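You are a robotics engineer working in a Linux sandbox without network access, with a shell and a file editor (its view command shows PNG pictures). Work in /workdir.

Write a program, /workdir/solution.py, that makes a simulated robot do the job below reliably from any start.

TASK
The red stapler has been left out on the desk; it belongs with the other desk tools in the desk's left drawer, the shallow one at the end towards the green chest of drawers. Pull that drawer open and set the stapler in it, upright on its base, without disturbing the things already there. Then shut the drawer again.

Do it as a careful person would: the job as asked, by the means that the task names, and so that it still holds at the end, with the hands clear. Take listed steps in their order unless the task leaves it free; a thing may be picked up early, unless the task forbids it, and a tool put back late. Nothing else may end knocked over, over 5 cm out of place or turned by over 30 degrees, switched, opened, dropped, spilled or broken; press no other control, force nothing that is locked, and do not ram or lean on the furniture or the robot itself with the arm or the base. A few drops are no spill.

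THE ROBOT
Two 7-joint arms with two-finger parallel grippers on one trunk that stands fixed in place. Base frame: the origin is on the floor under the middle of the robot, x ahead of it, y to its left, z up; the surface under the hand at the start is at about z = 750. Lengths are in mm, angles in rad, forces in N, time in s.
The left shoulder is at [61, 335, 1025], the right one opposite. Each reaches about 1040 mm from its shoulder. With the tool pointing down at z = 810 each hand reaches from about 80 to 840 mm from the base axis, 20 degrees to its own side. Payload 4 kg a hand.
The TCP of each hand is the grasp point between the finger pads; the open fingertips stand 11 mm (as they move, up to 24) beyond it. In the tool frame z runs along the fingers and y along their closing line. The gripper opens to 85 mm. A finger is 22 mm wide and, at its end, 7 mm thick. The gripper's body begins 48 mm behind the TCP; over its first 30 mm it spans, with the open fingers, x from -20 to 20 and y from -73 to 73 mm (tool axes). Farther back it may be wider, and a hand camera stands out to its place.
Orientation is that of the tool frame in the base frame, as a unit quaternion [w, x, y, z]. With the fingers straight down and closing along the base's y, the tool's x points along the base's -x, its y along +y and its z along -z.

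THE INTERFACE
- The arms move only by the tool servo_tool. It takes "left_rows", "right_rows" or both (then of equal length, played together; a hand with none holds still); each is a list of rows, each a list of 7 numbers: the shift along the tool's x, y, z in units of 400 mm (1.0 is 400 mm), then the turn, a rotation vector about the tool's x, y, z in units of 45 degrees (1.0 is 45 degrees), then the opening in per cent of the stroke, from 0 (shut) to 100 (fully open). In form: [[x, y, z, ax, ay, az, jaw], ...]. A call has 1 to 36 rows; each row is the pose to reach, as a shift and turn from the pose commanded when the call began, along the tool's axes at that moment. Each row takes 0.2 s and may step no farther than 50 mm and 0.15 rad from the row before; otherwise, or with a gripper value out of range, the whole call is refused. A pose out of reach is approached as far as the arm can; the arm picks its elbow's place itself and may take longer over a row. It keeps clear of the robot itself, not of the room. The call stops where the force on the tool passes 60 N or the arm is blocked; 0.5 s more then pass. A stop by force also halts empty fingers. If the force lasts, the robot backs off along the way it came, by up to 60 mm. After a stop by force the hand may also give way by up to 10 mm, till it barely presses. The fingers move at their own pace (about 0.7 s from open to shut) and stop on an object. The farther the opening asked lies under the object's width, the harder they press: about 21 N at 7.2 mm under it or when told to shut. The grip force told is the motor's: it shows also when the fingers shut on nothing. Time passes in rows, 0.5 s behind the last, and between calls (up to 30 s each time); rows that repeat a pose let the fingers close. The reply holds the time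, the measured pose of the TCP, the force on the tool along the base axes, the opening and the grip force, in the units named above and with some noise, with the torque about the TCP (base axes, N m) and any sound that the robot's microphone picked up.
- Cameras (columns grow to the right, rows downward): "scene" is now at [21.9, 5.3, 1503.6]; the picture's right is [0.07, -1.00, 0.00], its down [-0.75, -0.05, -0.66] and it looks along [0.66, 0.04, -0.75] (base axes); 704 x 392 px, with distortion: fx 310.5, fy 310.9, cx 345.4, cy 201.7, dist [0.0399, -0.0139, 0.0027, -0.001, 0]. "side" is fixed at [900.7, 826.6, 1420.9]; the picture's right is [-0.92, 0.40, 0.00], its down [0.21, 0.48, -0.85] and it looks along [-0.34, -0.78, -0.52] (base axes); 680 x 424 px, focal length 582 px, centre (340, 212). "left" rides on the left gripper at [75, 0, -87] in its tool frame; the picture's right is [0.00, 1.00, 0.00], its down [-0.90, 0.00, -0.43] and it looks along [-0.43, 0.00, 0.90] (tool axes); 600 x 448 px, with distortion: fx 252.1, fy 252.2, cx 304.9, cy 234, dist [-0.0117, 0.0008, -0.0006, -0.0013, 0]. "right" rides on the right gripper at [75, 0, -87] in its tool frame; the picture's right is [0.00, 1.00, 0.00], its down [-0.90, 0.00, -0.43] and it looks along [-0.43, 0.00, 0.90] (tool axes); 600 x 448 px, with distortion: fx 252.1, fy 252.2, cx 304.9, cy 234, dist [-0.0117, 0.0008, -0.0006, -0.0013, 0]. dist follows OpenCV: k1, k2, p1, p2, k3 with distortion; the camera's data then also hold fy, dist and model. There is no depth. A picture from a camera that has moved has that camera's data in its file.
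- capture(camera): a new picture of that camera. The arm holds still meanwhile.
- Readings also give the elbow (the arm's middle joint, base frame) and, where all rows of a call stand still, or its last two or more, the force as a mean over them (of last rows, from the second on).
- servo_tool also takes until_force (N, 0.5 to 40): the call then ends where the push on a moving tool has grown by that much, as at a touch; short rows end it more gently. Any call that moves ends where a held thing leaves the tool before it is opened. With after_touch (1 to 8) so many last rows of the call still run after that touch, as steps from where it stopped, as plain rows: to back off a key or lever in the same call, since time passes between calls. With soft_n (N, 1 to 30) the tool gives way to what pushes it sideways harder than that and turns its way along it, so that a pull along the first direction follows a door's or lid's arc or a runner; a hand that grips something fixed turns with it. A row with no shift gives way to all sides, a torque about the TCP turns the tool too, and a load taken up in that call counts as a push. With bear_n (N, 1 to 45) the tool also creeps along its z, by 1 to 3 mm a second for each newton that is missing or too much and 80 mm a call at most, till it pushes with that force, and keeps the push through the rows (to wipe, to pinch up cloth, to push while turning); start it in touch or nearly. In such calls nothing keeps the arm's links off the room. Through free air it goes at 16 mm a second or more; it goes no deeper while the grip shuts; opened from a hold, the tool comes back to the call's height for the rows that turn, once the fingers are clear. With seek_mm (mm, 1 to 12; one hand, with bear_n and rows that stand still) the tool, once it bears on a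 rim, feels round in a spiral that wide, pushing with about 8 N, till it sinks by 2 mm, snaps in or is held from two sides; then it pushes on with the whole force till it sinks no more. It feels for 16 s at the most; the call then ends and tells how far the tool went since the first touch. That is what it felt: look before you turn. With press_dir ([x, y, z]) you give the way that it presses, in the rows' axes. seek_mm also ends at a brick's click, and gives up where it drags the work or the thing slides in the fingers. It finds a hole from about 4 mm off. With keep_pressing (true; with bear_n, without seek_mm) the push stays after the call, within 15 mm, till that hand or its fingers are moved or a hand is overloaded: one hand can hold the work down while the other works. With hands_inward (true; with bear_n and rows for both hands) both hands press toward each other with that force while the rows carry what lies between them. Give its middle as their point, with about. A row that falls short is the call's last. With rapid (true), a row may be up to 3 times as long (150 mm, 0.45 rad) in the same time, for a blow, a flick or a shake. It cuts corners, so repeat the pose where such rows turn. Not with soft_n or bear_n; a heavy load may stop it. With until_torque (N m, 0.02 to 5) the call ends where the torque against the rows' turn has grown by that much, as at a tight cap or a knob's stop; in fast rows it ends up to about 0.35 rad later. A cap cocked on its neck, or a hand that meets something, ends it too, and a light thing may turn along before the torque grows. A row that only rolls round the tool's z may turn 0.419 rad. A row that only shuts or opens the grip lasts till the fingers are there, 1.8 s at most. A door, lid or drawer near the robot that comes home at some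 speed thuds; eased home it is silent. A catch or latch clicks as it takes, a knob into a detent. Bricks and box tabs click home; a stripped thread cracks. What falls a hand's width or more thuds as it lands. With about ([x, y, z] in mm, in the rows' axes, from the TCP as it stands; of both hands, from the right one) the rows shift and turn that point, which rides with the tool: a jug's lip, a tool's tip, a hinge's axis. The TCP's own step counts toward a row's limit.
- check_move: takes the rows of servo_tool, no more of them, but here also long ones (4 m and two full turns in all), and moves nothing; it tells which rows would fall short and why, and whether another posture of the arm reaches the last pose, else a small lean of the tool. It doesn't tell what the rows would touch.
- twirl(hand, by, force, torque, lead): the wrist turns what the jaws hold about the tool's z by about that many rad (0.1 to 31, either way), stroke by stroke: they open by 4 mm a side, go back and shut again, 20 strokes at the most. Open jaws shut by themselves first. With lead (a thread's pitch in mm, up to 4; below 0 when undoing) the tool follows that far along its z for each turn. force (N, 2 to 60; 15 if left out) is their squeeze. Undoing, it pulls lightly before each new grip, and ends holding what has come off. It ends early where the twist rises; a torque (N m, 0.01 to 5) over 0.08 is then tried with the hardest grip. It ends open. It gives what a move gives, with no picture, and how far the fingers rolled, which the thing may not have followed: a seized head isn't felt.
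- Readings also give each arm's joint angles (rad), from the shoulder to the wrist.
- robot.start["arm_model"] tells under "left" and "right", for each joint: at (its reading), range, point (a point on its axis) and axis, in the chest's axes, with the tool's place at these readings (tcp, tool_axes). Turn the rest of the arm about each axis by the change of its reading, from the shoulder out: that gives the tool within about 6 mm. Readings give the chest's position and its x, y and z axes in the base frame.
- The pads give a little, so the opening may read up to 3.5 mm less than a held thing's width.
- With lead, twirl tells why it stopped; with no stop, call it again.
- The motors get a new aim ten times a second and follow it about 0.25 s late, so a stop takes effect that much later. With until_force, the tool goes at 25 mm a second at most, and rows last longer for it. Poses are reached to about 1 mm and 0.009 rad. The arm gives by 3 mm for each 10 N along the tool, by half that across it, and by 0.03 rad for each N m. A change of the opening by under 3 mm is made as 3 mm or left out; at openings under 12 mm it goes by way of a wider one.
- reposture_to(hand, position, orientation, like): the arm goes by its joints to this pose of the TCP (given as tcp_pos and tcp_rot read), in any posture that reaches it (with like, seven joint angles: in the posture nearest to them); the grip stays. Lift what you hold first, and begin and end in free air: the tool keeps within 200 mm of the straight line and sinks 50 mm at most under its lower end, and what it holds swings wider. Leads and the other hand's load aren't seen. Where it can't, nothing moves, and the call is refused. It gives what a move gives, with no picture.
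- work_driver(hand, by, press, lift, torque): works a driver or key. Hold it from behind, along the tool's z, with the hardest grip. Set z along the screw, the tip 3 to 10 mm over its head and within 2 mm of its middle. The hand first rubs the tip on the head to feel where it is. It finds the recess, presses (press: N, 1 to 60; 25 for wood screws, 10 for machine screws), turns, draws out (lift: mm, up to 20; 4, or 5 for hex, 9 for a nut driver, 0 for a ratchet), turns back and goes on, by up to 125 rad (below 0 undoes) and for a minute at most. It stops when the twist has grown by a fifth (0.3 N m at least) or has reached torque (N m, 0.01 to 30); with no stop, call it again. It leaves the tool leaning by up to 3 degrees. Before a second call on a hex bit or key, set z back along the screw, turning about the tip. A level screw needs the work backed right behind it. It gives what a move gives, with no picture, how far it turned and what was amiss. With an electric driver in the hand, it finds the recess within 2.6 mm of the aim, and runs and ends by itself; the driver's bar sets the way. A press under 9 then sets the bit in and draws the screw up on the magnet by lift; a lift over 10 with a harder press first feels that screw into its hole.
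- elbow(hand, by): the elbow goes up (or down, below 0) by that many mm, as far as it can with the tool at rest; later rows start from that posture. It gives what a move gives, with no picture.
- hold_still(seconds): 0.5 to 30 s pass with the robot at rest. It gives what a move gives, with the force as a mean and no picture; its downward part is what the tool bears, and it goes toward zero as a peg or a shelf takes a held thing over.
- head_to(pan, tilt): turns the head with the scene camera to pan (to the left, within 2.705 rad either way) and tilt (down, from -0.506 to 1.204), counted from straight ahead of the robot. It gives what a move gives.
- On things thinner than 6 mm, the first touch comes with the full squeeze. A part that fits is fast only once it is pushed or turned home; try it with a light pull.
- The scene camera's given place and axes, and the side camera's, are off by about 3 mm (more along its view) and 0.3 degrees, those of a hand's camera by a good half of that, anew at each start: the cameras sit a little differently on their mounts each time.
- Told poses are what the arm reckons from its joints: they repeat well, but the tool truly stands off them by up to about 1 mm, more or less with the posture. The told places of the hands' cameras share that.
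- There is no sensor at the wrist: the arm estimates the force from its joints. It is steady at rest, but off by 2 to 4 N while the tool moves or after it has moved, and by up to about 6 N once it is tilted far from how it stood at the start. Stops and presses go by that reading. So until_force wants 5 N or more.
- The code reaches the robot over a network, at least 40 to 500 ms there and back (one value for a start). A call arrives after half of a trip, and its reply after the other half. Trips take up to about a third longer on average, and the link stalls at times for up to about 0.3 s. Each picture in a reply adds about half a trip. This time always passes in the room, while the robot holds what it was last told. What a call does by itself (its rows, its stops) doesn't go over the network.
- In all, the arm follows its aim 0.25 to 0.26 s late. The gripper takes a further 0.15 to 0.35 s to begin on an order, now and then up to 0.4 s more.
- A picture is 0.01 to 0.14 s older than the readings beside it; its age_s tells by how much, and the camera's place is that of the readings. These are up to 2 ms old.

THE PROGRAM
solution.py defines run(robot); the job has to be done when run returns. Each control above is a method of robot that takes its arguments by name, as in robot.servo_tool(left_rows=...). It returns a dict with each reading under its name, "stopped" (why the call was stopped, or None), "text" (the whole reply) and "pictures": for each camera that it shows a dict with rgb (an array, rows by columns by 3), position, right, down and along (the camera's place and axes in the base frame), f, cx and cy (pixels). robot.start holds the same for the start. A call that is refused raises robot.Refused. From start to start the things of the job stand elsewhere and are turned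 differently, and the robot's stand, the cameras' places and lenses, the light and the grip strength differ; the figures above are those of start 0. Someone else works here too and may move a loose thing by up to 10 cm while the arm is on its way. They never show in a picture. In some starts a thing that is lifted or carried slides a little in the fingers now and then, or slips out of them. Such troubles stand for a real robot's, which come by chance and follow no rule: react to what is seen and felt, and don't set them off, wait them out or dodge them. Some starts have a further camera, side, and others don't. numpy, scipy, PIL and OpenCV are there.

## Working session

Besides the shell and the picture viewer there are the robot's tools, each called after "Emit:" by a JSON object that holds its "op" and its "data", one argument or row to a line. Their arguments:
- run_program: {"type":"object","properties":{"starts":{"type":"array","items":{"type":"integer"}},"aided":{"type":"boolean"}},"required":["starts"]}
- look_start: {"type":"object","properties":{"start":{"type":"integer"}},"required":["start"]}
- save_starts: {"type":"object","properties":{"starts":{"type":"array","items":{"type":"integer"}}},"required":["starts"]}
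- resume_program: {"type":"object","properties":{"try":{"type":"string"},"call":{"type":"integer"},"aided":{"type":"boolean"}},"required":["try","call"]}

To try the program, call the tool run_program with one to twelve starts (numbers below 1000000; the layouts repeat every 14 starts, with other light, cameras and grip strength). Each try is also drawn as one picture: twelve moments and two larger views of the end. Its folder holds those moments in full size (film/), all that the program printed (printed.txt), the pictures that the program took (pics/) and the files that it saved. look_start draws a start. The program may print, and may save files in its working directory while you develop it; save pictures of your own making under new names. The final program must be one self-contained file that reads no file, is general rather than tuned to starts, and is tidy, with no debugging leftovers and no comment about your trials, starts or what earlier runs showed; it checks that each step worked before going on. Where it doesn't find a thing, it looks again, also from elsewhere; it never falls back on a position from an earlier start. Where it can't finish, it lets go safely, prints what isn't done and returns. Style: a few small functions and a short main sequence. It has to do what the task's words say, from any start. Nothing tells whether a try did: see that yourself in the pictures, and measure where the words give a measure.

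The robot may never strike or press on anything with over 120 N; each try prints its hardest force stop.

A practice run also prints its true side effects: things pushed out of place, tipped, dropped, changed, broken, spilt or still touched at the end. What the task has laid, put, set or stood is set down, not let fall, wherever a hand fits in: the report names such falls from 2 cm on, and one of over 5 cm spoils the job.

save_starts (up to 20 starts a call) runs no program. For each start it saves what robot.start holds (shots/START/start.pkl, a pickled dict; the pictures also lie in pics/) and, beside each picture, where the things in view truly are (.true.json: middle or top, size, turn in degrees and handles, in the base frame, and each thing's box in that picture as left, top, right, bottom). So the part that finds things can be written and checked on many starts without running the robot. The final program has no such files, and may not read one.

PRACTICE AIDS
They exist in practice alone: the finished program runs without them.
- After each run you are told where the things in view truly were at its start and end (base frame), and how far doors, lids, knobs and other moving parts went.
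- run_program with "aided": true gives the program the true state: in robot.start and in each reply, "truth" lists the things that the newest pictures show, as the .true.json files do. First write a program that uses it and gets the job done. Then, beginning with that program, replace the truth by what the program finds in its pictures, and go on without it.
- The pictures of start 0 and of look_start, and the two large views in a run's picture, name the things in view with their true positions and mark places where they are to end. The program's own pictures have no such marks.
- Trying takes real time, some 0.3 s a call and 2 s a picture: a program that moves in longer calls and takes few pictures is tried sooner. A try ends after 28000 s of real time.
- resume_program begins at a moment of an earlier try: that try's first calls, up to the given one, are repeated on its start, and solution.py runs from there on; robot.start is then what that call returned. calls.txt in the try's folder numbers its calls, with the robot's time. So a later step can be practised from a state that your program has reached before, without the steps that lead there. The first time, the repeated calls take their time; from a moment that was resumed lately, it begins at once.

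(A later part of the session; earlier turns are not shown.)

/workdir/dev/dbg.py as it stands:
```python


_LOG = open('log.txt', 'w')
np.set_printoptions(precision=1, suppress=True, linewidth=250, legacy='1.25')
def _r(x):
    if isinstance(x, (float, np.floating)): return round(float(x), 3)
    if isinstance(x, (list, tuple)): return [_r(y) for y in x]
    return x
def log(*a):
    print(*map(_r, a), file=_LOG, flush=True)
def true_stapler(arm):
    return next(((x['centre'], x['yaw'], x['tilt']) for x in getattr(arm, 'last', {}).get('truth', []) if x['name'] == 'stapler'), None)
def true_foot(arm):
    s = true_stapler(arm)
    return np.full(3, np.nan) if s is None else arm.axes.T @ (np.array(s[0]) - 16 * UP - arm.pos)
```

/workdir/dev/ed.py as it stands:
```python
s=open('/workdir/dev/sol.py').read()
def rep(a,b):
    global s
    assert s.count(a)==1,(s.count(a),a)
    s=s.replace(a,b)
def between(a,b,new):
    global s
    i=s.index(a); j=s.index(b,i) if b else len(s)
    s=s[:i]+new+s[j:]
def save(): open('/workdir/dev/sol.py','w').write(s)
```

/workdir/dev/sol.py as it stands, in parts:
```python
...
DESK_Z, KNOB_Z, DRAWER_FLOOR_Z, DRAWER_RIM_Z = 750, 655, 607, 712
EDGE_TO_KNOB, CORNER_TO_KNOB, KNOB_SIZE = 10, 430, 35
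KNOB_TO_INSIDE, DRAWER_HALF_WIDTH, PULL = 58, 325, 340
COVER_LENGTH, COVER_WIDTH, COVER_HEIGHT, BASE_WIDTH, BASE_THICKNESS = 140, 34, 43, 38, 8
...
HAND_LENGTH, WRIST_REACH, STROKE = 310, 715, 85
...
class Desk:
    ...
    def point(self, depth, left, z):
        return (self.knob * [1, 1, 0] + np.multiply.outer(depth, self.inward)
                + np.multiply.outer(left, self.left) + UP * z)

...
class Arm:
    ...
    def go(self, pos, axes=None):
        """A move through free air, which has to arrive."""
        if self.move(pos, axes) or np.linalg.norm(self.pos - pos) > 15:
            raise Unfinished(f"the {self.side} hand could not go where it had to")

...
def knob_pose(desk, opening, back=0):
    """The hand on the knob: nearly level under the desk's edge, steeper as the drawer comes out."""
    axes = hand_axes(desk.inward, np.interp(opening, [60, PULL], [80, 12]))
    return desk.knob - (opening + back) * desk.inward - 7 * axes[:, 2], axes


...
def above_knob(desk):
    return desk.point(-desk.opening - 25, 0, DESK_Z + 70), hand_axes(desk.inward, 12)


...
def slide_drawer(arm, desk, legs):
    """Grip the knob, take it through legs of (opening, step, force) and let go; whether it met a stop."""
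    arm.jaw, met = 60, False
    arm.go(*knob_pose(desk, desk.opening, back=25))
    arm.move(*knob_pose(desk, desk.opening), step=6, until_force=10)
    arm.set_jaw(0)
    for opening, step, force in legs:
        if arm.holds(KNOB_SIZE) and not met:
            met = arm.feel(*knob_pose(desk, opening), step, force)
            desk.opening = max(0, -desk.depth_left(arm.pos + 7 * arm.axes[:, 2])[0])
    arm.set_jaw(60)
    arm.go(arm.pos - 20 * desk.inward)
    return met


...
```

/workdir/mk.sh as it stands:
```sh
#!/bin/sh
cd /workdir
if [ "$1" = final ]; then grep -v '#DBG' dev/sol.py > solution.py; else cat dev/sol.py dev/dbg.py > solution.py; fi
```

View /workdir/pics/a.png

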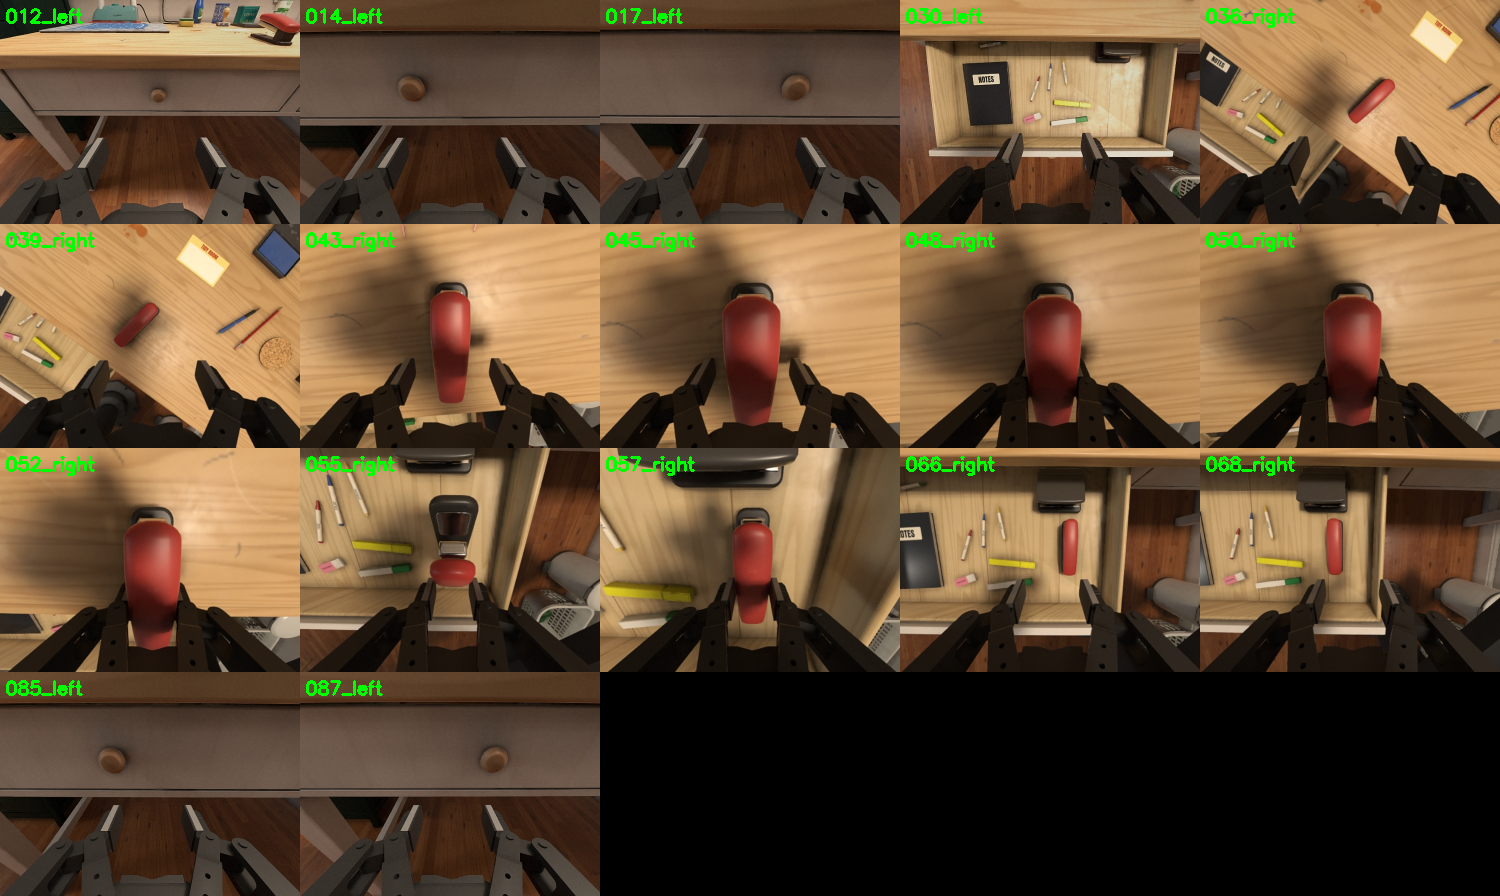

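View /workdir/pics/e36.png

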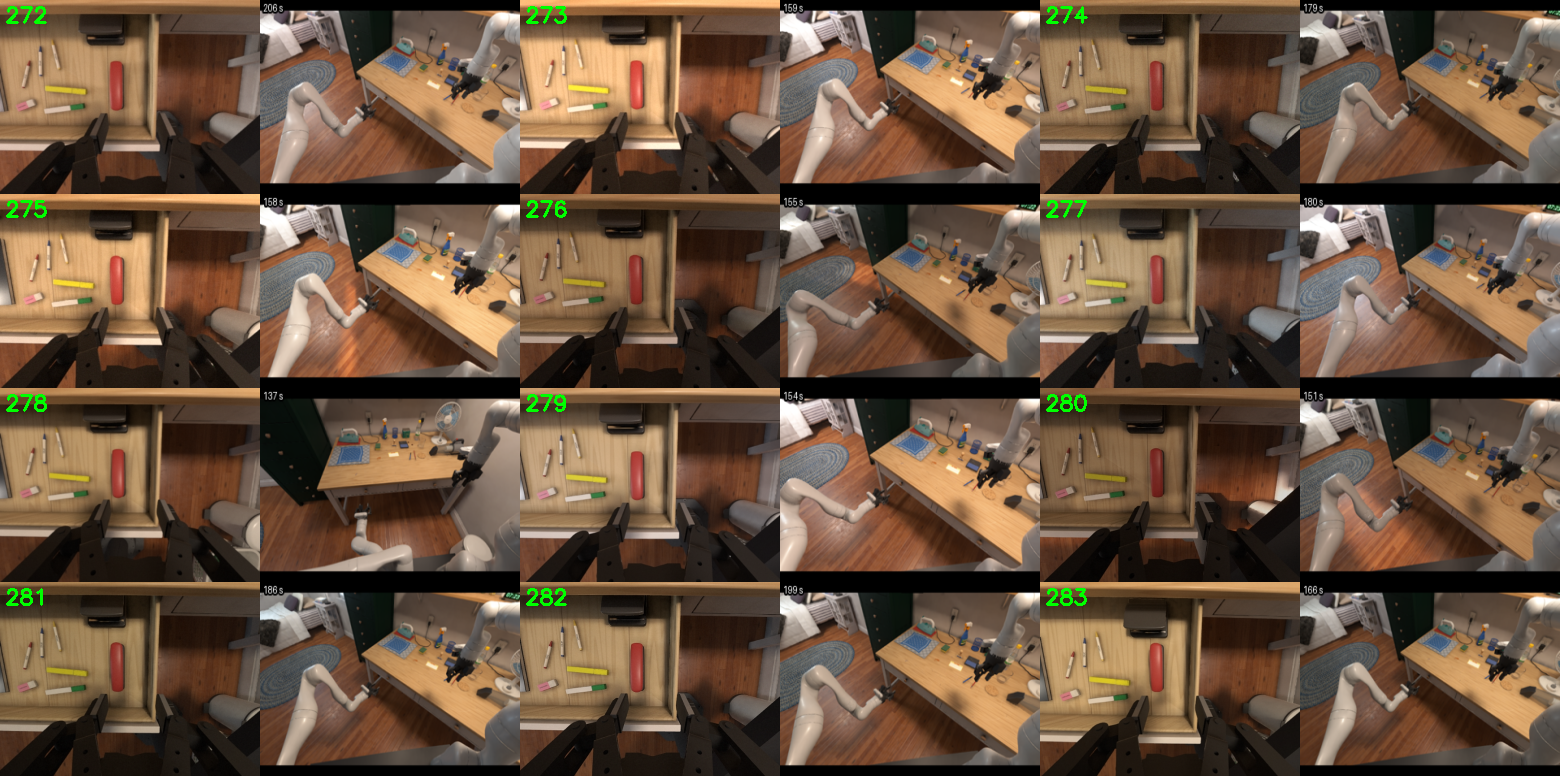

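View /workdir/pics/e37.png

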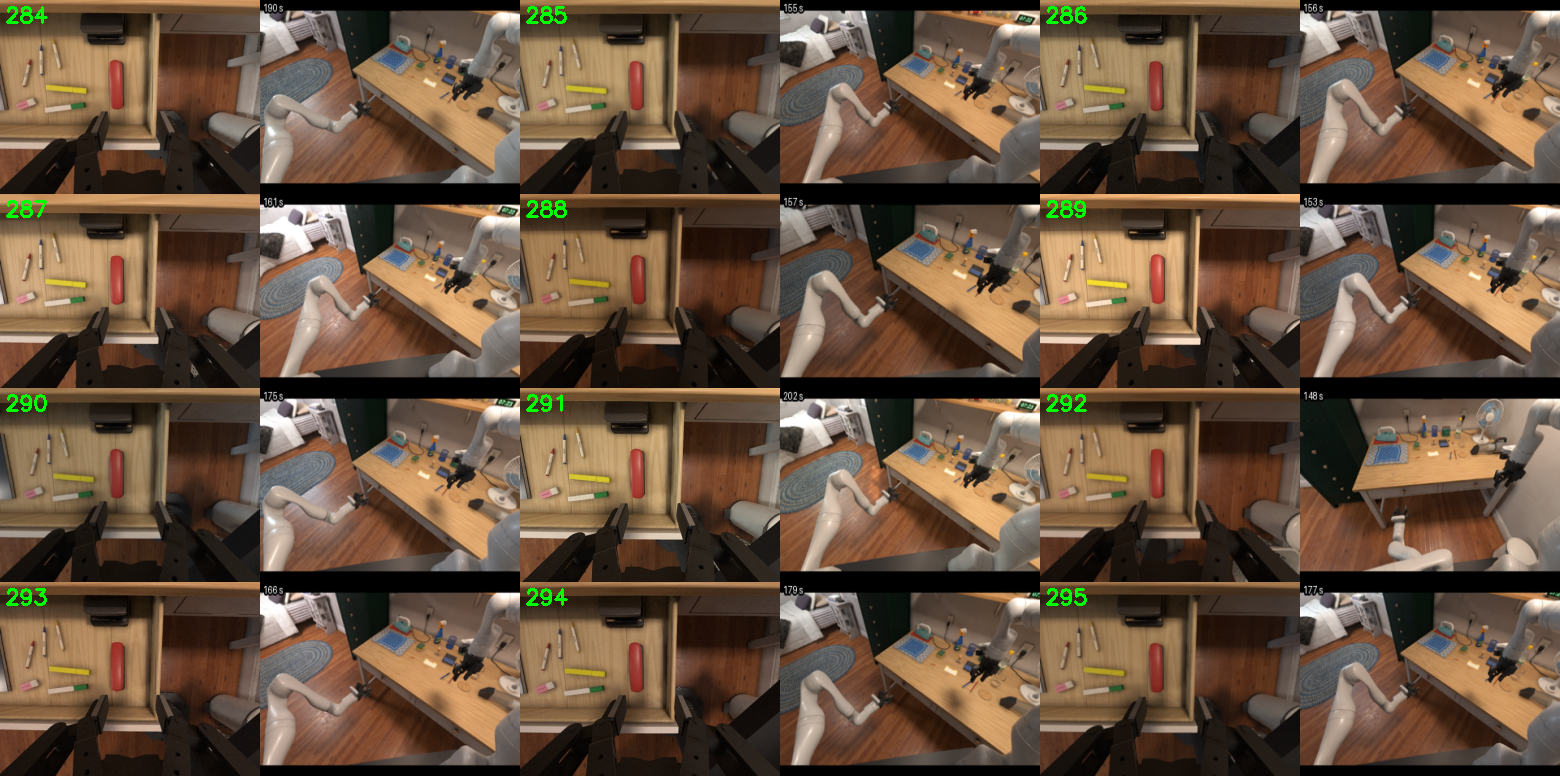

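```bash
cd /workdir/dev && python3 - <<'E'
from ed import *
rep('KNOB_TO_INSIDE, DRAWER_HALF_WIDTH, PULL = 58, 325, 340','KNOB_TO_INSIDE, DRAWER_HALF_WIDTH, PULL, STAND_OFF = 58, 325, 340, 42')
rep('desk.point(-desk.opening - 25, 0, DESK_Z + 70)','desk.point(-desk.opening - STAND_OFF, 0, DESK_Z + 70)')
rep('knob_pose(desk, desk.opening, back=25)','knob_pose(desk, desk.opening, back=STAND_OFF)')
save()
E
cat > harness_roll.py <<'E'

def stow_stapler(robot, arms, desk, floor):
    """Harness: move the drawer without the program knowing."""
    import zlib
    arm = min(arms, key=lambda arm: np.linalg.norm(desk.point(-HAND_LENGTH, 0, KNOB_Z) - arm.shoulder))
    known = desk.opening
    arm.go(*above_knob(desk))
    slide_drawer(arm, desk, [(known + ROLL, 5, 20)])
    arm.go(*above_knob(desk))
    log('ROLLED', known, desk.opening)
    desk.opening = known
E
cd .. && (cat dev/sol.py dev/dbg.py dev/harness_roll.py; echo 'ROLL = 40') > solution.py
```

```text
(no output)
```

Emit:
{"op": "run_program", "data": {
  "starts": [278,280,283],
  "aided": true
}}

```text
start 278: the program ran to its end; ended at 119 s after 47 calls; force stops 0; side effects: none; picture: runs/038_start278/film.png
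truly, at the start (base frame, mm): desk left drawer middle [955.0, 157.0, 633.0], slid to 0.0 (shut 0.0, open 380.0); stapler middle [830.0, -215.0, 766.0], turned -11.0 degrees; stapler arm middle [831.0, -215.0, 791.0], turned to -0.0 degrees (shut 0.0, open 9.0)
truly, at the end (base frame, mm): desk left drawer middle [955.0, 157.0, 633.0], slid to -0.0 (shut 0.0, open 380.0); stapler middle [830.0, -215.0, 766.0], turned -11.0 degrees
truly, parts that move: desk left drawer slides from 0 (shut) to 380 (open) mm: 0 at the start, 0 to 368 on the way, -0 at the end; stapler arm turns from 0 (shut) to 9 (open) degrees: -0 at the start, -0 to -0 on the way, -0 at the end; notebook cover turns from 0 (shut) to 175 (open) degrees: -0 at the start, -0 to -0 on the way, -0 at the end; hole punch lever turns from 0 (shut) to 16 (open) degrees: -0 at the start, -0 to -0 on the way, -0 at the end
The stapler stands in the drawer, and the drawer is shut.

start 280: the program ran to its end; ended at 119 s after 47 calls; force stops 0; side effects: none; picture: runs/038_start280/film.png
truly, at the start (base frame, mm): desk left drawer middle [893.0, -175.0, 633.0], slid to 0.0 (shut 0.0, open 380.0); stapler middle [788.0, -326.0, 766.0], turned -144.0 degrees; stapler arm middle [787.0, -327.0, 791.0], turned to -0.0 degrees (shut 0.0, open 9.0)
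truly, at the end (base frame, mm): desk left drawer middle [893.0, -175.0, 633.0], slid to -0.0 (shut 0.0, open 380.0); stapler middle [788.0, -326.0, 766.0], turned -144.0 degrees; pen middle [598.0, -633.0, 755.0], turned -65.0 degrees; pencil middle [569.0, -689.0, 754.0], turned -53.0 degrees; coaster middle [488.0, -742.0, 753.0], turned -135.0 degrees
truly, parts that move: desk left drawer slides from 0 (shut) to 380 (open) mm: 0 at the start, 0 to 366.1 on the way, -0 at the end; stapler arm turns from 0 (shut) to 9 (open) degrees: -0 at the start, -0 to -0 on the way, -0 at the end; notebook cover turns from 0 (shut) to 175 (open) degrees: -0 at the start, -0 to -0 on the way, -0 at the end; hole punch lever turns from 0 (shut) to 16 (open) degrees: -0 at the start, -0 to -0 on the way, -0 at the end
The stapler stands in the drawer, and the drawer is shut.

start 283: the program ran to its end; ended at 132 s after 47 calls; force stops 0; side effects: none; picture: runs/038_start283/film.png
truly, at the start (base frame, mm): desk left drawer middle [964.0, -246.0, 633.0], slid to 0.0 (shut 0.0, open 380.0); stapler middle [693.0, -416.0, 766.0], turned 127.0 degrees; stapler arm middle [692.0, -415.0, 791.0], turned to -0.0 degrees (shut 0.0, open 9.0); pen middle [669.0, -703.0, 755.0], turned -65.0 degrees
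truly, at the end (base frame, mm): desk left drawer middle [964.0, -246.0, 633.0], slid to -0.0 (shut 0.0, open 380.0); stapler middle [693.0, -416.0, 766.0], turned 127.0 degrees; stapler arm middle [692.0, -415.0, 791.0], turned to -0.0 degrees (shut 0.0, open 9.0)
truly, parts that move: desk left drawer slides from 0 (shut) to 380 (open) mm: 0 at the start, 0 to 371.5 on the way, -0 at the end; stapler arm turns from 0 (shut) to 9 (open) degrees: -0 at the start, -0 to -0 on the way, -0 at the end; notebook cover turns from 0 (shut) to 175 (open) degrees: -0 at the start, -0 to -0 on the way, -0 at the end; hole punch lever turns from 0 (shut) to 16 (open) degrees: -0 at the start, -0 to -0 on the way, -0 at the end
The stapler stands in the drawer, and the drawer is shut.
```

```bash
cd /workdir && (cat dev/sol.py dev/dbg.py dev/harness_roll.py; echo 'ROLL = -35') > solution.py
```

```text
(no output)
```

Emit:
{"op": "run_program", "data": {
  "starts": [278,280,283],
  "aided": true
}}

```text
start 278: the program ran to its end; ended at 96 s after 39 calls; force stops 0; side effects: none; picture: runs/039_start278/film.png
truly, at the start (base frame, mm): desk left drawer middle [955.0, 157.0, 633.0], slid to 0.0 (shut 0.0, open 380.0); stapler middle [830.0, -215.0, 766.0], turned -11.0 degrees; stapler arm middle [831.0, -215.0, 791.0], turned to -0.0 degrees (shut 0.0, open 9.0)
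truly, at the end (base frame, mm): desk left drawer middle [654.0, 157.0, 633.0], slid to 301.4 (shut 0.0, open 380.0); stapler middle [830.0, -215.0, 766.0], turned -11.0 degrees; desk left drawer top [716.0, 157.0, 607.0], turned -90.0 degrees; marker pen middle [545.0, 102.0, 615.0], turned 8.0 degrees; marker pen cap middle [552.0, 54.0, 615.0], turned 8.0 degrees; eraser middle [556.0, 227.0, 613.0], turned -70.0 degrees; highlighter middle [606.0, 92.0, 615.0], turned -5.0 degrees; highlighter cap middle [602.0, 44.0, 615.0], turned -5.0 degrees; crayon middle [656.0, 216.0, 611.0], turned -20.0 degrees; crayon middle [696.0, 166.0, 611.0], turned -5.0 degrees; crayon middle [716.0, 116.0, 611.0], turned 10.0 degrees; notebook cover middle [636.0, 376.0, 619.0], turned to -0.0 degrees (shut 0.0, open 175.0); notebook middle [636.0, 376.0, 612.0], turned -87.0 degrees
truly, parts that move: desk left drawer slides from 0 (shut) to 380 (open) mm: 0 at the start, 0 to 331.4 on the way, 301.4 at the end; stapler arm turns from 0 (shut) to 9 (open) degrees: -0 at the start, -0 to -0 on the way, -0 at the end; notebook cover turns from 0 (shut) to 175 (open) degrees: -0 at the start, -0 to -0 on the way, -0 at the end; hole punch lever turns from 0 (shut) to 16 (open) degrees: -0 at the start, -0 to -0 on the way, -0 at the end
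Stopped, as the left hand could not go where it had to. Not done: shut the drawer.

start 280: the program ran to its end; ended at 130 s after 56 calls; force stops 0; side effects: none; picture: runs/039_start280/film.png
truly, at the start (base frame, mm): desk left drawer middle [893.0, -175.0, 633.0], slid to 0.0 (shut 0.0, open 380.0); stapler middle [788.0, -326.0, 766.0], turned -144.0 degrees; stapler arm middle [787.0, -327.0, 791.0], turned to -0.0 degrees (shut 0.0, open 9.0)
truly, at the end (base frame, mm): desk left drawer middle [893.0, -175.0, 633.0], slid to 0.0 (shut 0.0, open 380.0); stapler middle [788.0, -326.0, 766.0], turned -144.0 degrees; pen middle [598.0, -633.0, 755.0], turned -65.0 degrees; pencil middle [569.0, -689.0, 754.0], turned -53.0 degrees; coaster middle [488.0, -742.0, 753.0], turned -135.0 degrees
truly, parts that move: desk left drawer slides from 0 (shut) to 380 (open) mm: 0 at the start, 0 to 332.2 on the way, 0 at the end; stapler arm turns from 0 (shut) to 9 (open) degrees: -0 at the start, -0 to -0 on the way, -0 at the end; notebook cover turns from 0 (shut) to 175 (open) degrees: -0 at the start, -0 to -0 on the way, -0 at the end; hole punch lever turns from 0 (shut) to 16 (open) degrees: -0 at the start, -0 to -0 on the way, -0 at the end
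The stapler stands in the drawer, and the drawer is shut.

start 283: the program ran to its end; ended at 147 s after 56 calls; force stops 0; side effects: none; picture: runs/039_start283/film.png
truly, at the start (base frame, mm): desk left drawer middle [964.0, -246.0, 633.0], slid to 0.0 (shut 0.0, open 380.0); stapler middle [693.0, -416.0, 766.0], turned 127.0 degrees; stapler arm middle [692.0, -415.0, 791.0], turned to -0.0 degrees (shut 0.0, open 9.0); pen middle [669.0, -703.0, 755.0], turned -65.0 degrees
truly, at the end (base frame, mm): desk left drawer middle [964.0, -246.0, 633.0], slid to 0.0 (shut 0.0, open 380.0); stapler middle [693.0, -416.0, 766.0], turned 127.0 degrees; stapler arm middle [692.0, -415.0, 791.0], turned to -0.0 degrees (shut 0.0, open 9.0)
truly, parts that move: desk left drawer slides from 0 (shut) to 380 (open) mm: 0 at the start, 0 to 333.8 on the way, 0 at the end; stapler arm turns from 0 (shut) to 9 (open) degrees: -0 at the start, -0 to -0 on the way, -0 at the end; notebook cover turns from 0 (shut) to 175 (open) degrees: -0 at the start, -0 to -0 on the way, -0 at the end; hole punch lever turns from 0 (shut) to 16 (open) degrees: -0 at the start, -0 to -0 on the way, -0 at the end
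The stapler stands in the drawer, and the drawer is shut.
```

```bash
cd /workdir && cp dev/final_v3.py solution.py; for d in runs/038_* runs/039_*; do echo "== $d"; sed -n '/ROLLED/,$p' $d/log.txt | sed -E 's/ q \[[^]]*\]//; s/stopped in row ([0-9]+) \([a-z]+ hand\): /STOP /' | cut -c1-105 | head -16; done
```

```text
== runs/038_start278
ROLLED 339.576 375.903
left [ 399.9  470.6 1050.6] w 60.9 F [-1.0, -0.1, 0.4] t 82.5 None []
left [364.4 155.4 818.9] w 60.9 F [-3.1, -0.5, -0.7] t 86.3 None []
left [360.3 155.  659.5] w 60.9 F [-1.5, 1.9, 1.6] t 88.6 None []
left [398.8 155.6 659.2] w 60.9 F [-7.2, 2.5, -1.2] t 91.0 None []
left [401.3 157.5 660.3] w 35.1 F [-3.5, 1.8, -0.3] t 93.2 None []
left [676.4 157.3 654.7] w 35.1 F [-7.8, 5.6, 1.0] t 104.7 None []
left [725.2 157.4 654.5] w 35.1 F [-6.8, 5.7, -0.3] t 107.3 None []
left [734.1 157.4 654.4] w 35.1 F [-2.5, 1.2, -0.7] t 110.1 STOP the force on the tool changed by as much
left [734.2 157.4 654.3] w 35.1 F [-3.2, 0.8, -0.9] t 111.8 STOP the force on the tool changed by as much
left [734.3 157.4 654.4] w 60.3 F [-3.0, 0.7, -0.8] t 113.2 None []
left [714.9 156.7 653.5] w 60.3 F [-1.1, 0.4, -0.2] t 114.0 None []
left [651.8 101.1 634.5] w 60.3 F [-3.1, 1.5, 0.3] t 115.9 None []
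left [650.8 211.2 632.8] w 60.3 F [-4.2, 1.8, -0.1] t 117.5 None []
intersect [740.9 156.2 654.7] [0.069, 0.069] [[36.115, 29.765], [35.097, 28.133]]
opening 3.176
== runs/038_start280
ROLLED 338.415 374.606
left [ 400.7  470.  1049.9] w 59.8 F [-1.1, -0.9, 0.7] t 83.5 None []
left [471.  239.2 821.2] w 59.8 F [0.0, -0.7, 1.6] t 86.4 None []
left [471.6 243.5 659.8] w 59.8 F [-1.4, 0.1, 2.8] t 88.0 None []
left [497.9 215.8 659.6] w 60.1 F [-4.9, 5.0, 5.6] t 90.3 None []
left [501.1 216.7 659.9] w 35.3 F [-1.4, 3.7, 2.7] t 92.5 None []
left [695.1  21.6 653.9] w 35.3 F [-3.6, 7.9, 4.2] t 104.1 None []
left [729.  -12.6 653.7] w 35.3 F [-1.1, 9.7, 3.7] t 106.7 None []
left [735.7 -19.1 653.5] w 35.3 F [-1.8, 1.1, 2.5] t 109.7 STOP the force on the tool changed by as much 
left [735.8 -19.2 653.4] w 35.3 F [-2.1, 1.0, 2.6] t 111.4 STOP the force on the tool changed by as much 
left [735.8 -19.2 653.5] w 60.8 F [-1.6, 1.3, 2.5] t 113.0 None []
left [721.8  -4.6 653.6] w 60.8 F [1.7, -0.2, 3.7] t 113.9 None []
left [637.6  -0.3 633.1] w 60.8 F [0.5, 1.3, 2.5] t 115.1 None []
left [715.8  78.5 632.4] w 60.8 F [-1.9, 1.3, 2.6] t 116.8 None []
intersect [741.7 -25.9 653.2] [0.64, 0.64] [[35.601, 29.433], [35.45, 26.887]]
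opening 0.569
== runs/038_start283
ROLLED 339.402 376.045
left [ 400.5  469.7 1049.7] w 59.6 F [-0.9, 0.6, 0.6] t 92.5 None []
left [540.3 175.2 822.2] w 59.6 F [-0.4, 1.5, -1.8] t 96.5 None []
left [540.9 176.8 659.1] w 59.6 F [-1.0, 0.2, -0.3] t 98.4 None []
left [568.  150.9 658.8] w 60.0 F [-4.1, 6.4, -0.2] t 100.9 None []
left [569.  149.2 661. ] w 35.2 F [-3.5, 4.1, 0.5] t 102.6 None []
left [764.5 -46.2 653.3] w 35.2 F [-5.7, 1.3, -3.6] t 114.5 None []
left [797.7 -79.9 653.4] w 35.2 F [-10.3, 1.7, -4.0] t 117.3 None []
left [807.5 -89.6 653.2] w 35.2 F [-4.8, -0.2, -2.8] t 120.9 STOP the force on the tool changed by as muc
left [807.5 -89.6 653.2] w 35.2 F [-5.3, 0.7, -1.5] t 122.7 STOP the force on the tool changed by as much
left [807.8 -89.8 651.9] w 59.6 F [-4.3, -1.0, -3.3] t 124.4 None []
left [793.7 -75.1 653.1] w 59.6 F [-4.5, -0.5, -4.1] t 125.4 None []
left [709.4 -70.  631.5] w 59.6 F [-3.2, -0.5, -3.0] t 127.6 None []
left [787.7   9.8 633.3] w 59.6 F [-2.2, -0.1, -3.7] t 129.8 None []
intersect [812.4 -92.2 653.3] [0.294, 0.294] [[36.302, 30.85], [35.769, 29.566]]
opening 0.557
== runs/039_start278
ROLLED 338.143 307.034
left [ 399.9  470.3 1050.3] w 60.9 F [-0.9, -1.9, 0.7] t 79.5 None []
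left [362.5 156.3 819.3] w 60.9 F [-1.8, 0.7, 1.5] t 83.2 None []
left [363.2 155.  660.4] w 60.9 F [-1.4, -0.7, 0.4] t 84.8 None []
left [401.6 154.7 658.8] w 60.9 F [-2.9, 0.3, 0.6] t 87.8 None []
left [402.3 154.5 659.2] w 0.0 F [-3.0, 0.5, 0.9] t 89.8 None []
left [402.2 154.5 659.2] w 60.0 F [-2.9, 0.5, 0.7] t 91.6 None []
left [383.  154.7 659.7] w 60.0 F [-1.8, 0.4, 0.2] t 92.5 None []
left [344.8 124.1 644.9] w 60.0 F [-2.5, -0.5, 0.2] t 95.5 None []
== runs/039_start280
ROLLED 339.234 307.685
left [ 400.   470.  1050.3] w 59.8 F [-1.3, -0.5, 0.6] t 83.5 None []
left [470.1 240.2 821.2] w 59.8 F [0.3, -0.4, 0.9] t 86.3 None []
left [470.6 243.7 658.9] w 59.8 F [-2.1, 0.5, 3.2] t 87.9 None []
left [499.1 214.2 661. ] w 59.8 F [-1.8, -0.1, 1.8] t 90.2 None []
left [499.5 214.2 661.1] w 0.0 F [-1.1, -1.9, 4.0] t 92.1 None []
left [499.4 214.2 661.1] w 60.5 F [-1.1, -1.8, 4.2] t 93.7 None []
left [484.4 227.8 661.2] w 60.5 F [1.6, -1.4, 0.8] t 94.5 None []
left [410.6 235.9 637.1] w 60.5 F [0.5, 0.3, 3.5] t 97.1 None []
left [474.7 315.  632.8] w 60.5 F [-1.6, -1.2, 3.7] t 98.5 None []
intersect [526.9 185.9 655.8] [3.935, 3.935] [[29.726, 24.626], [29.336, 24.887]]
opening 301.571
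left [495.5 217.7 659.9] w 60.5 F [-0.7, 0.3, 1.4] t 101.3 None []
left [525.6 186.4 659.6] w 60.5 F [-1.7, 0.0, 0.3] t 103.7 None []
left [527.8 190.  660.5] w 35.3 F [0.6, 3.1, 1.9] t 105.3 None []
left [693.4  23.  655.4] w 35.3 F [-1.9, 9.1, 6.8] t 115.5 None []
== runs/039_start283
ROLLED 340.54 308.916
left [ 400.1  470.1 1050.6] w 59.6 F [-0.9, 0.6, -0.4] t 93.3 None []
left [541.3 175.6 819.3] w 59.6 F [-0.9, 1.2, -0.3] t 96.7 None []
left [540.6 177.3 658.6] w 59.6 F [-1.2, 0.5, -1.6] t 98.6 None []
left [570.4 146.3 659.3] w 59.6 F [-0.5, 0.9, -1.1] t 101.3 None []
left [570.5 146.4 659.6] w 0.0 F [-0.6, 0.9, -1.2] t 103.4 None []
left [570.5 146.4 659.6] w 60.4 F [-0.7, 1.0, -1.1] t 105.4 None []
left [556.1 161.1 659.5] w 60.4 F [-1.8, 1.2, -1.1] t 106.5 None []
left [468.9 170.4 633. ] w 60.4 F [-2.8, -1.5, -4.1] t 109.7 None []
left [546.8 248.7 632. ] w 60.4 F [-3.5, -1.9, -4.5] t 112.0 None []
intersect [595.9 125.5 651. ] [0.132, 0.132] [[29.645, 25.662], [28.699, 26.222]]
opening 308.753
left [562.5 154.6 658.4] w 60.0 F [-0.5, -0.2, -1.9] t 115.4 None []
left [592.3 124.9 659. ] w 60.4 F [-1.9, 0.4, -0.9] t 118.0 None []
left [592.7 125.5 659.3] w 35.2 F [-1.7, 0.9, 1.0] t 119.8 None []
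left [763.7 -45.7 653.9] w 35.2 F [-8.1, 2.5, 0.2] t 130.4 None []
```

```bash
cd /workdir && ./mk.sh final && cp solution.py dev/final_v4.py && grep -n 'log(\|DBG\|true_\|open(\|ROLL' solution.py; awk 'length>120' solution.py | wc -l; diff dev/final_v3.py solution.py
```

```text
187:    r, g, b = cv2.split(np.log(cv2.GaussianBlur(pic["rgb"].astype(np.float32), (0, 0), 0.7) + 12))
0
15c15
< KNOB_TO_INSIDE, DRAWER_HALF_WIDTH, PULL = 58, 325, 340
---
> KNOB_TO_INSIDE, DRAWER_HALF_WIDTH, PULL, STAND_OFF = 58, 325, 340, 42
313c313
<     return desk.point(-desk.opening - 25, 0, DESK_Z + 70), hand_axes(desk.inward, 12)
---
>     return desk.point(-desk.opening - STAND_OFF, 0, DESK_Z + 70), hand_axes(desk.inward, 12)
363c363
<     arm.go(*knob_pose(desk, desk.opening, back=25))
---
>     arm.go(*knob_pose(desk, desk.opening, back=STAND_OFF))
```

Emit:
{"op": "run_program", "data": {
  "starts": [296,297,298,299,300,301,302,303,304,305,306,307]
}}

```text
start 296: the program ran to its end; ended at 163 s after 69 calls; force stops 0; side effects: none; picture: runs/040_start296/film.png
truly, at the start (base frame, mm): desk left drawer middle [928.0, -210.0, 633.0], slid to 0.0 (shut 0.0, open 380.0); stapler middle [806.0, -147.0, 766.0], turned -48.0 degrees; stapler arm middle [807.0, -148.0, 791.0], turned to -0.0 degrees (shut 0.0, open 9.0)
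truly, at the end (base frame, mm): desk left drawer middle [928.0, -210.0, 633.0], slid to 0.0 (shut 0.0, open 380.0); stapler middle [741.0, -361.0, 623.0], turned -45.0 degrees; pen middle [640.0, -626.0, 755.0], turned -65.0 degrees; pencil middle [612.0, -682.0, 754.0], turned -53.0 degrees; coaster middle [523.0, -778.0, 753.0], turned -135.0 degrees
truly, parts that move: desk left drawer slides from 0 (shut) to 380 (open) mm: 0 at the start, 0 to 337.7 on the way, 0 at the end; stapler arm turns from 0 (shut) to 9 (open) degrees: -0 at the start, -0 to 0.1 on the way, -0 at the end; notebook cover turns from 0 (shut) to 175 (open) degrees: -0 at the start, -0 to -0 on the way, -0 at the end; hole punch lever turns from 0 (shut) to 16 (open) degrees: -0 at the start, -0 to -0 on the way, -0 at the end
The stapler stands in the drawer, and the drawer is shut.

start 297: the program ran to its end; ended at 149 s after 69 calls; force stops 0; side effects: none; picture: runs/040_start297/film.png
truly, at the start (base frame, mm): desk left drawer middle [964.0, -246.0, 633.0], slid to 0.0 (shut 0.0, open 380.0); stapler middle [693.0, -416.0, 766.0], turned 128.0 degrees; stapler arm middle [692.0, -415.0, 791.0], turned to -0.0 degrees (shut 0.0, open 9.0); pen middle [669.0, -703.0, 755.0], turned -65.0 degrees; index card middle [842.0, -615.0, 750.0], its own corners [[856.0, -542.0, 750.0], [771.0, -637.0, 750.0], [827.0, -688.0, 750.0], [912.0, -593.0, 750.0]], 100% lying open; pencil middle [641.0, -759.0, 754.0], turned -53.0 degrees
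truly, at the end (base frame, mm): desk left drawer middle [964.0, -246.0, 633.0], slid to 0.0 (shut 0.0, open 380.0); stapler middle [776.0, -389.0, 623.0], turned 135.0 degrees
truly, parts that move: desk left drawer slides from 0 (shut) to 380 (open) mm: 0 at the start, 0 to 340.2 on the way, 0 at the end; stapler arm turns from 0 (shut) to 9 (open) degrees: -0 at the start, -0 to 0.2 on the way, -0 at the end; notebook cover turns from 0 (shut) to 175 (open) degrees: -0 at the start, -0 to -0 on the way, -0 at the end; hole punch lever turns from 0 (shut) to 16 (open) degrees: -0 at the start, -0 to -0 on the way, -0 at the end
The stapler stands in the drawer, and the drawer is shut.

start 298: the program ran to its end; ended at 369 s after 326 calls; force stops 0; side effects: none; picture: runs/040_start298/film.png
truly, at the start (base frame, mm): desk left drawer middle [964.0, -175.0, 633.0], slid to 0.0 (shut 0.0, open 380.0); stapler middle [922.0, -8.0, 766.0], turned -176.0 degrees
truly, at the end (base frame, mm): desk left drawer middle [726.0, 62.0, 633.0], slid to 335.4 (shut 0.0, open 380.0); stapler middle [666.0, -289.0, 766.0], turned -169.0 degrees; desk left drawer top [770.0, 18.0, 607.0], turned -135.0 degrees; stapler arm middle [664.0, -290.0, 791.0], turned to -0.0 degrees (shut 0.0, open 9.0); pen middle [673.0, -628.0, 755.0], turned -65.0 degrees; hole punch lever middle [677.0, -173.0, 665.0], turned to -0.0 degrees (shut 0.0, open 16.0); index card middle [842.0, -544.0, 750.0], its own corners [[856.0, -472.0, 750.0], [771.0, -566.0, 750.0], [827.0, -617.0, 750.0], [912.0, -523.0, 750.0]], 100% lying open; hole punch middle [685.0, -180.0, 626.0], turned -135.0 degrees; pencil middle [645.0, -684.0, 754.0], turned -53.0 degrees
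truly, parts that move: desk left drawer slides from 0 (shut) to 380 (open) mm: 0 at the start, 0 to 335.4 on the way, 335.4 at the end; stapler arm turns from 0 (shut) to 9 (open) degrees: -0 at the start, -0 to 0.6 on the way, -0 at the end; notebook cover turns from 0 (shut) to 175 (open) degrees: -0 at the start, -0 to -0 on the way, -0 at the end; hole punch lever turns from 0 (shut) to 16 (open) degrees: -0 at the start, -0 to -0 on the way, -0 at the end
Stopped, as the stapler could not be set upright into the drawer. Not done: set the stapler in it, shut the drawer.

start 299: the program ran to its end; ended at 173 s after 83 calls; force stops 0; side effects: none; picture: runs/040_start299/film.png
truly, at the start (base frame, mm): desk left drawer middle [964.0, -246.0, 633.0], slid to 0.0 (shut 0.0, open 380.0); stapler middle [693.0, -328.0, 766.0], turned -165.0 degrees; stapler arm middle [692.0, -328.0, 791.0], turned to -0.0 degrees (shut 0.0, open 9.0)
truly, at the end (base frame, mm): desk left drawer middle [964.0, -246.0, 633.0], slid to 0.0 (shut 0.0, open 380.0); stapler middle [773.0, -387.0, 623.0], turned 136.0 degrees
truly, parts that move: desk left drawer slides from 0 (shut) to 380 (open) mm: 0 at the start, 0 to 338.1 on the way, 0 at the end; stapler arm turns from 0 (shut) to 9 (open) degrees: -0 at the start, -0 to 0.4 on the way, -0 at the end; notebook cover turns from 0 (shut) to 175 (open) degrees: -0 at the start, -0 to -0 on the way, -0 at the end; hole punch lever turns from 0 (shut) to 16 (open) degrees: -0 at the start, -0 to -0 on the way, -0 at the end
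The stapler stands in the drawer, and the drawer is shut.

start 300: the program ran to its end; ended at 144 s after 69 calls; force stops 0; side effects: none; picture: runs/040_start300/film.png
truly, at the start (base frame, mm): desk left drawer middle [928.0, -210.0, 633.0], slid to 0.0 (shut 0.0, open 380.0); stapler middle [724.0, -423.0, 766.0], turned 38.0 degrees; stapler arm middle [725.0, -422.0, 791.0], turned to -0.0 degrees (shut 0.0, open 9.0); pen middle [644.0, -657.0, 755.0], turned -65.0 degrees
truly, at the end (base frame, mm): desk left drawer middle [928.0, -210.0, 633.0], slid to 0.0 (shut 0.0, open 380.0); stapler middle [738.0, -351.0, 623.0], turned -45.0 degrees; pen middle [644.0, -657.0, 755.0], turned -65.0 degrees; pencil middle [615.0, -714.0, 754.0], turned -53.0 degrees; coaster middle [523.0, -778.0, 753.0], turned -135.0 degrees
truly, parts that move: desk left drawer slides from 0 (shut) to 380 (open) mm: 0 at the start, 0 to 337.1 on the way, 0 at the end; stapler arm turns from 0 (shut) to 9 (open) degrees: -0 at the start, -0 to -0 on the way, -0 at the end; notebook cover turns from 0 (shut) to 175 (open) degrees: -0 at the start, -0 to -0 on the way, -0 at the end; hole punch lever turns from 0 (shut) to 16 (open) degrees: -0 at the start, -0 to -0 on the way, -0 at the end
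The stapler stands in the drawer, and the drawer is shut.

start 301: the program ran to its end; ended at 145 s after 69 calls; force stops 0; side effects: none; picture: runs/040_start301/film.png
truly, at the start (base frame, mm): desk left drawer middle [964.0, -246.0, 633.0], slid to 0.0 (shut 0.0, open 380.0); stapler middle [748.0, -175.0, 766.0], turned 45.0 degrees; stapler arm middle [749.0, -174.0, 791.0], turned to -0.0 degrees (shut 0.0, open 9.0)
truly, at the end (base frame, mm): desk left drawer middle [964.0, -246.0, 633.0], slid to 0.0 (shut 0.0, open 380.0); stapler middle [778.0, -381.0, 623.0], turned -45.0 degrees
truly, parts that move: desk left drawer slides from 0 (shut) to 380 (open) mm: 0 at the start, 0 to 335.9 on the way, 0 at the end; stapler arm turns from 0 (shut) to 9 (open) degrees: -0 at the start, -0 to 0.1 on the way, -0 at the end; notebook cover turns from 0 (shut) to 175 (open) degrees: -0 at the start, -0 to -0 on the way, -0 at the end; hole punch lever turns from 0 (shut) to 16 (open) degrees: -0 at the start, -0 to -0 on the way, -0 at the end
The stapler stands in the drawer, and the drawer is shut.

start 302: the program ran to its end; ended at 191 s after 83 calls; force stops 0; side effects: none; picture: runs/040_start302/film.png
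truly, at the start (base frame, mm): desk left drawer middle [964.0, -246.0, 633.0], slid to 0.0 (shut 0.0, open 380.0); stapler middle [837.0, -358.0, 766.0], turned -112.0 degrees; stapler arm middle [837.0, -359.0, 791.0], turned to -0.0 degrees (shut 0.0, open 9.0); pen middle [674.0, -660.0, 755.0], turned -65.0 degrees; pencil middle [646.0, -716.0, 754.0], turned -53.0 degrees
truly, at the end (base frame, mm): desk left drawer middle [964.0, -246.0, 633.0], slid to 0.0 (shut 0.0, open 380.0); stapler middle [769.0, -390.0, 623.0], turned 135.0 degrees; pen middle [674.0, -660.0, 755.0], turned -65.0 degrees
truly, parts that move: desk left drawer slides from 0 (shut) to 380 (open) mm: 0 at the start, 0 to 337.6 on the way, 0 at the end; stapler arm turns from 0 (shut) to 9 (open) degrees: -0 at the start, -0 to 0.8 on the way, -0 at the end; notebook cover turns from 0 (shut) to 175 (open) degrees: -0 at the start, -0 to -0 on the way, -0 at the end; hole punch lever turns from 0 (shut) to 16 (open) degrees: -0 at the start, -0 to -0 on the way, -0 at the end
The stapler stands in the drawer, and the drawer is shut.

start 303: the program ran to its end; ended at 169 s after 83 calls; force stops 0; side effects: none; picture: runs/040_start303/film.png
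truly, at the start (base frame, mm): desk left drawer middle [964.0, -246.0, 633.0], slid to 0.0 (shut 0.0, open 380.0); stapler middle [638.0, -423.0, 766.0], turned -138.0 degrees; stapler arm middle [637.0, -424.0, 791.0], turned to -0.0 degrees (shut 0.0, open 9.0); pen middle [664.0, -708.0, 755.0], turned -65.0 degrees
truly, at the end (base frame, mm): desk left drawer middle [964.0, -246.0, 633.0], slid to 0.0 (shut 0.0, open 380.0); stapler middle [774.0, -381.0, 623.0], turned 135.0 degrees; stapler arm middle [773.0, -380.0, 648.0], turned to -0.0 degrees (shut 0.0, open 9.0)
truly, parts that move: desk left drawer slides from 0 (shut) to 380 (open) mm: 0 at the start, 0 to 328.4 on the way, 0 at the end; stapler arm turns from 0 (shut) to 9 (open) degrees: -0 at the start, -0 to -0 on the way, -0 at the end; notebook cover turns from 0 (shut) to 175 (open) degrees: -0 at the start, -0 to -0 on the way, -0 at the end; hole punch lever turns from 0 (shut) to 16 (open) degrees: -0 at the start, -0 to -0 on the way, -0 at the end
The stapler stands in the drawer, and the drawer is shut.

start 304: the program ran to its end; ended at 150 s after 70 calls; force stops 0; side effects: none; picture: runs/040_start304/film.png
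truly, at the start (base frame, mm): desk left drawer middle [928.0, -140.0, 633.0], slid to 0.0 (shut 0.0, open 380.0); stapler middle [798.0, -44.0, 766.0], turned -145.0 degrees; stapler arm middle [797.0, -45.0, 791.0], turned to -0.0 degrees (shut 0.0, open 9.0)
truly, at the end (base frame, mm): desk left drawer middle [928.0, -140.0, 633.0], slid to 0.0 (shut 0.0, open 380.0); stapler middle [763.0, -265.0, 623.0], turned 135.0 degrees; pen middle [627.0, -603.0, 755.0], turned -65.0 degrees; coaster middle [523.0, -707.0, 753.0], turned -135.0 degrees; pencil middle [599.0, -660.0, 754.0], turned -53.0 degrees; stapler arm middle [762.0, -264.0, 648.0], turned to -0.0 degrees (shut 0.0, open 9.0)
truly, parts that move: desk left drawer slides from 0 (shut) to 380 (open) mm: 0 at the start, 0 to 339.2 on the way, 0 at the end; stapler arm turns from 0 (shut) to 9 (open) degrees: -0 at the start, -0 to -0 on the way, -0 at the end; notebook cover turns from 0 (shut) to 175 (open) degrees: -0 at the start, -0 to -0 on the way, -0 at the end; hole punch lever turns from 0 (shut) to 16 (open) degrees: -0 at the start, -0 to -0 on the way, -0 at the end
The stapler stands in the drawer, and the drawer is shut.

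start 305: the program ran to its end; ended at 158 s after 70 calls; force stops 0; side effects: none; picture: runs/040_start305/film.png
truly, at the start (base frame, mm): desk left drawer middle [964.0, -246.0, 633.0], slid to 0.0 (shut 0.0, open 380.0); stapler middle [767.0, -240.0, 766.0], turned 109.0 degrees; stapler arm middle [766.0, -239.0, 791.0], turned to -0.0 degrees (shut 0.0, open 9.0); pen middle [717.0, -655.0, 755.0], turned -65.0 degrees; pencil middle [689.0, -711.0, 754.0], turned -53.0 degrees
truly, at the end (base frame, mm): desk left drawer middle [964.0, -246.0, 633.0], slid to 0.0 (shut 0.0, open 380.0); stapler middle [775.0, -387.0, 623.0], turned 135.0 degrees
truly, parts that move: desk left drawer slides from 0 (shut) to 380 (open) mm: 0 at the start, 0 to 339.4 on the way, 0 at the end; stapler arm turns from 0 (shut) to 9 (open) degrees: -0 at the start, -0 to 0.2 on the way, -0 at the end; notebook cover turns from 0 (shut) to 175 (open) degrees: -0 at the start, -0 to -0 on the way, -0 at the end; hole punch lever turns from 0 (shut) to 16 (open) degrees: -0 at the start, -0 to -0 on the way, -0 at the end
The stapler stands in the drawer, and the drawer is shut.

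start 306: the program ran to its end; ended at 151 s after 69 calls; force stops 0; side effects: none; picture: runs/040_start306/film.png
truly, at the start (base frame, mm): desk left drawer middle [955.0, 157.0, 633.0], slid to 0.0 (shut 0.0, open 380.0); stapler middle [830.0, -215.0, 766.0], turned -11.0 degrees
truly, at the end (base frame, mm): desk left drawer middle [955.0, 157.0, 633.0], slid to 0.0 (shut 0.0, open 380.0); stapler middle [914.0, -77.0, 623.0], turned 1.0 degrees; stapler arm middle [916.0, -77.0, 648.0], turned to -0.0 degrees (shut 0.0, open 9.0)
truly, parts that move: desk left drawer slides from 0 (shut) to 380 (open) mm: 0 at the start, 0 to 329.3 on the way, 0 at the end; stapler arm turns from 0 (shut) to 9 (open) degrees: -0 at the start, -0 to -0 on the way, -0 at the end; notebook cover turns from 0 (shut) to 175 (open) degrees: -0 at the start, -0 to -0 on the way, -0 at the end; hole punch lever turns from 0 (shut) to 16 (open) degrees: -0 at the start, -0 to -0 on the way, -0 at the end; desk right drawer slides from 0 (shut) to 380 (open) mm: 0 at the start, 0 to 0 on the way, 0 at the end
The stapler stands in the drawer, and the drawer is shut.

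start 307: the program ran to its end; ended at 150 s after 69 calls; force stops 0; side effects: none; picture: runs/040_start307/film.png
truly, at the start (base frame, mm): desk left drawer middle [964.0, -175.0, 633.0], slid to 0.0 (shut 0.0, open 380.0); stapler middle [723.0, -260.0, 766.0], turned -64.0 degrees; stapler arm middle [724.0, -261.0, 791.0], turned to -0.0 degrees (shut 0.0, open 9.0)
truly, at the end (base frame, mm): desk left drawer middle [964.0, -175.0, 633.0], slid to 0.0 (shut 0.0, open 380.0); stapler middle [774.0, -313.0, 623.0], turned -45.0 degrees; pen middle [674.0, -627.0, 755.0], turned -65.0 degrees; coaster middle [559.0, -742.0, 753.0], turned -135.0 degrees; pencil middle [646.0, -684.0, 754.0], turned -53.0 degrees
truly, parts that move: desk left drawer slides from 0 (shut) to 380 (open) mm: 0 at the start, 0 to 334.4 on the way, 0 at the end; stapler arm turns from 0 (shut) to 9 (open) degrees: -0 at the start, -0 to 0.1 on the way, -0 at the end; notebook cover turns from 0 (shut) to 175 (open) degrees: -0 at the start, -0 to -0 on the way, -0 at the end; hole punch lever turns from 0 (shut) to 16 (open) degrees: -0 at the start, -0 to -0 on the way, -0 at the end
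The stapler stands in the drawer, and the drawer is shut.
```

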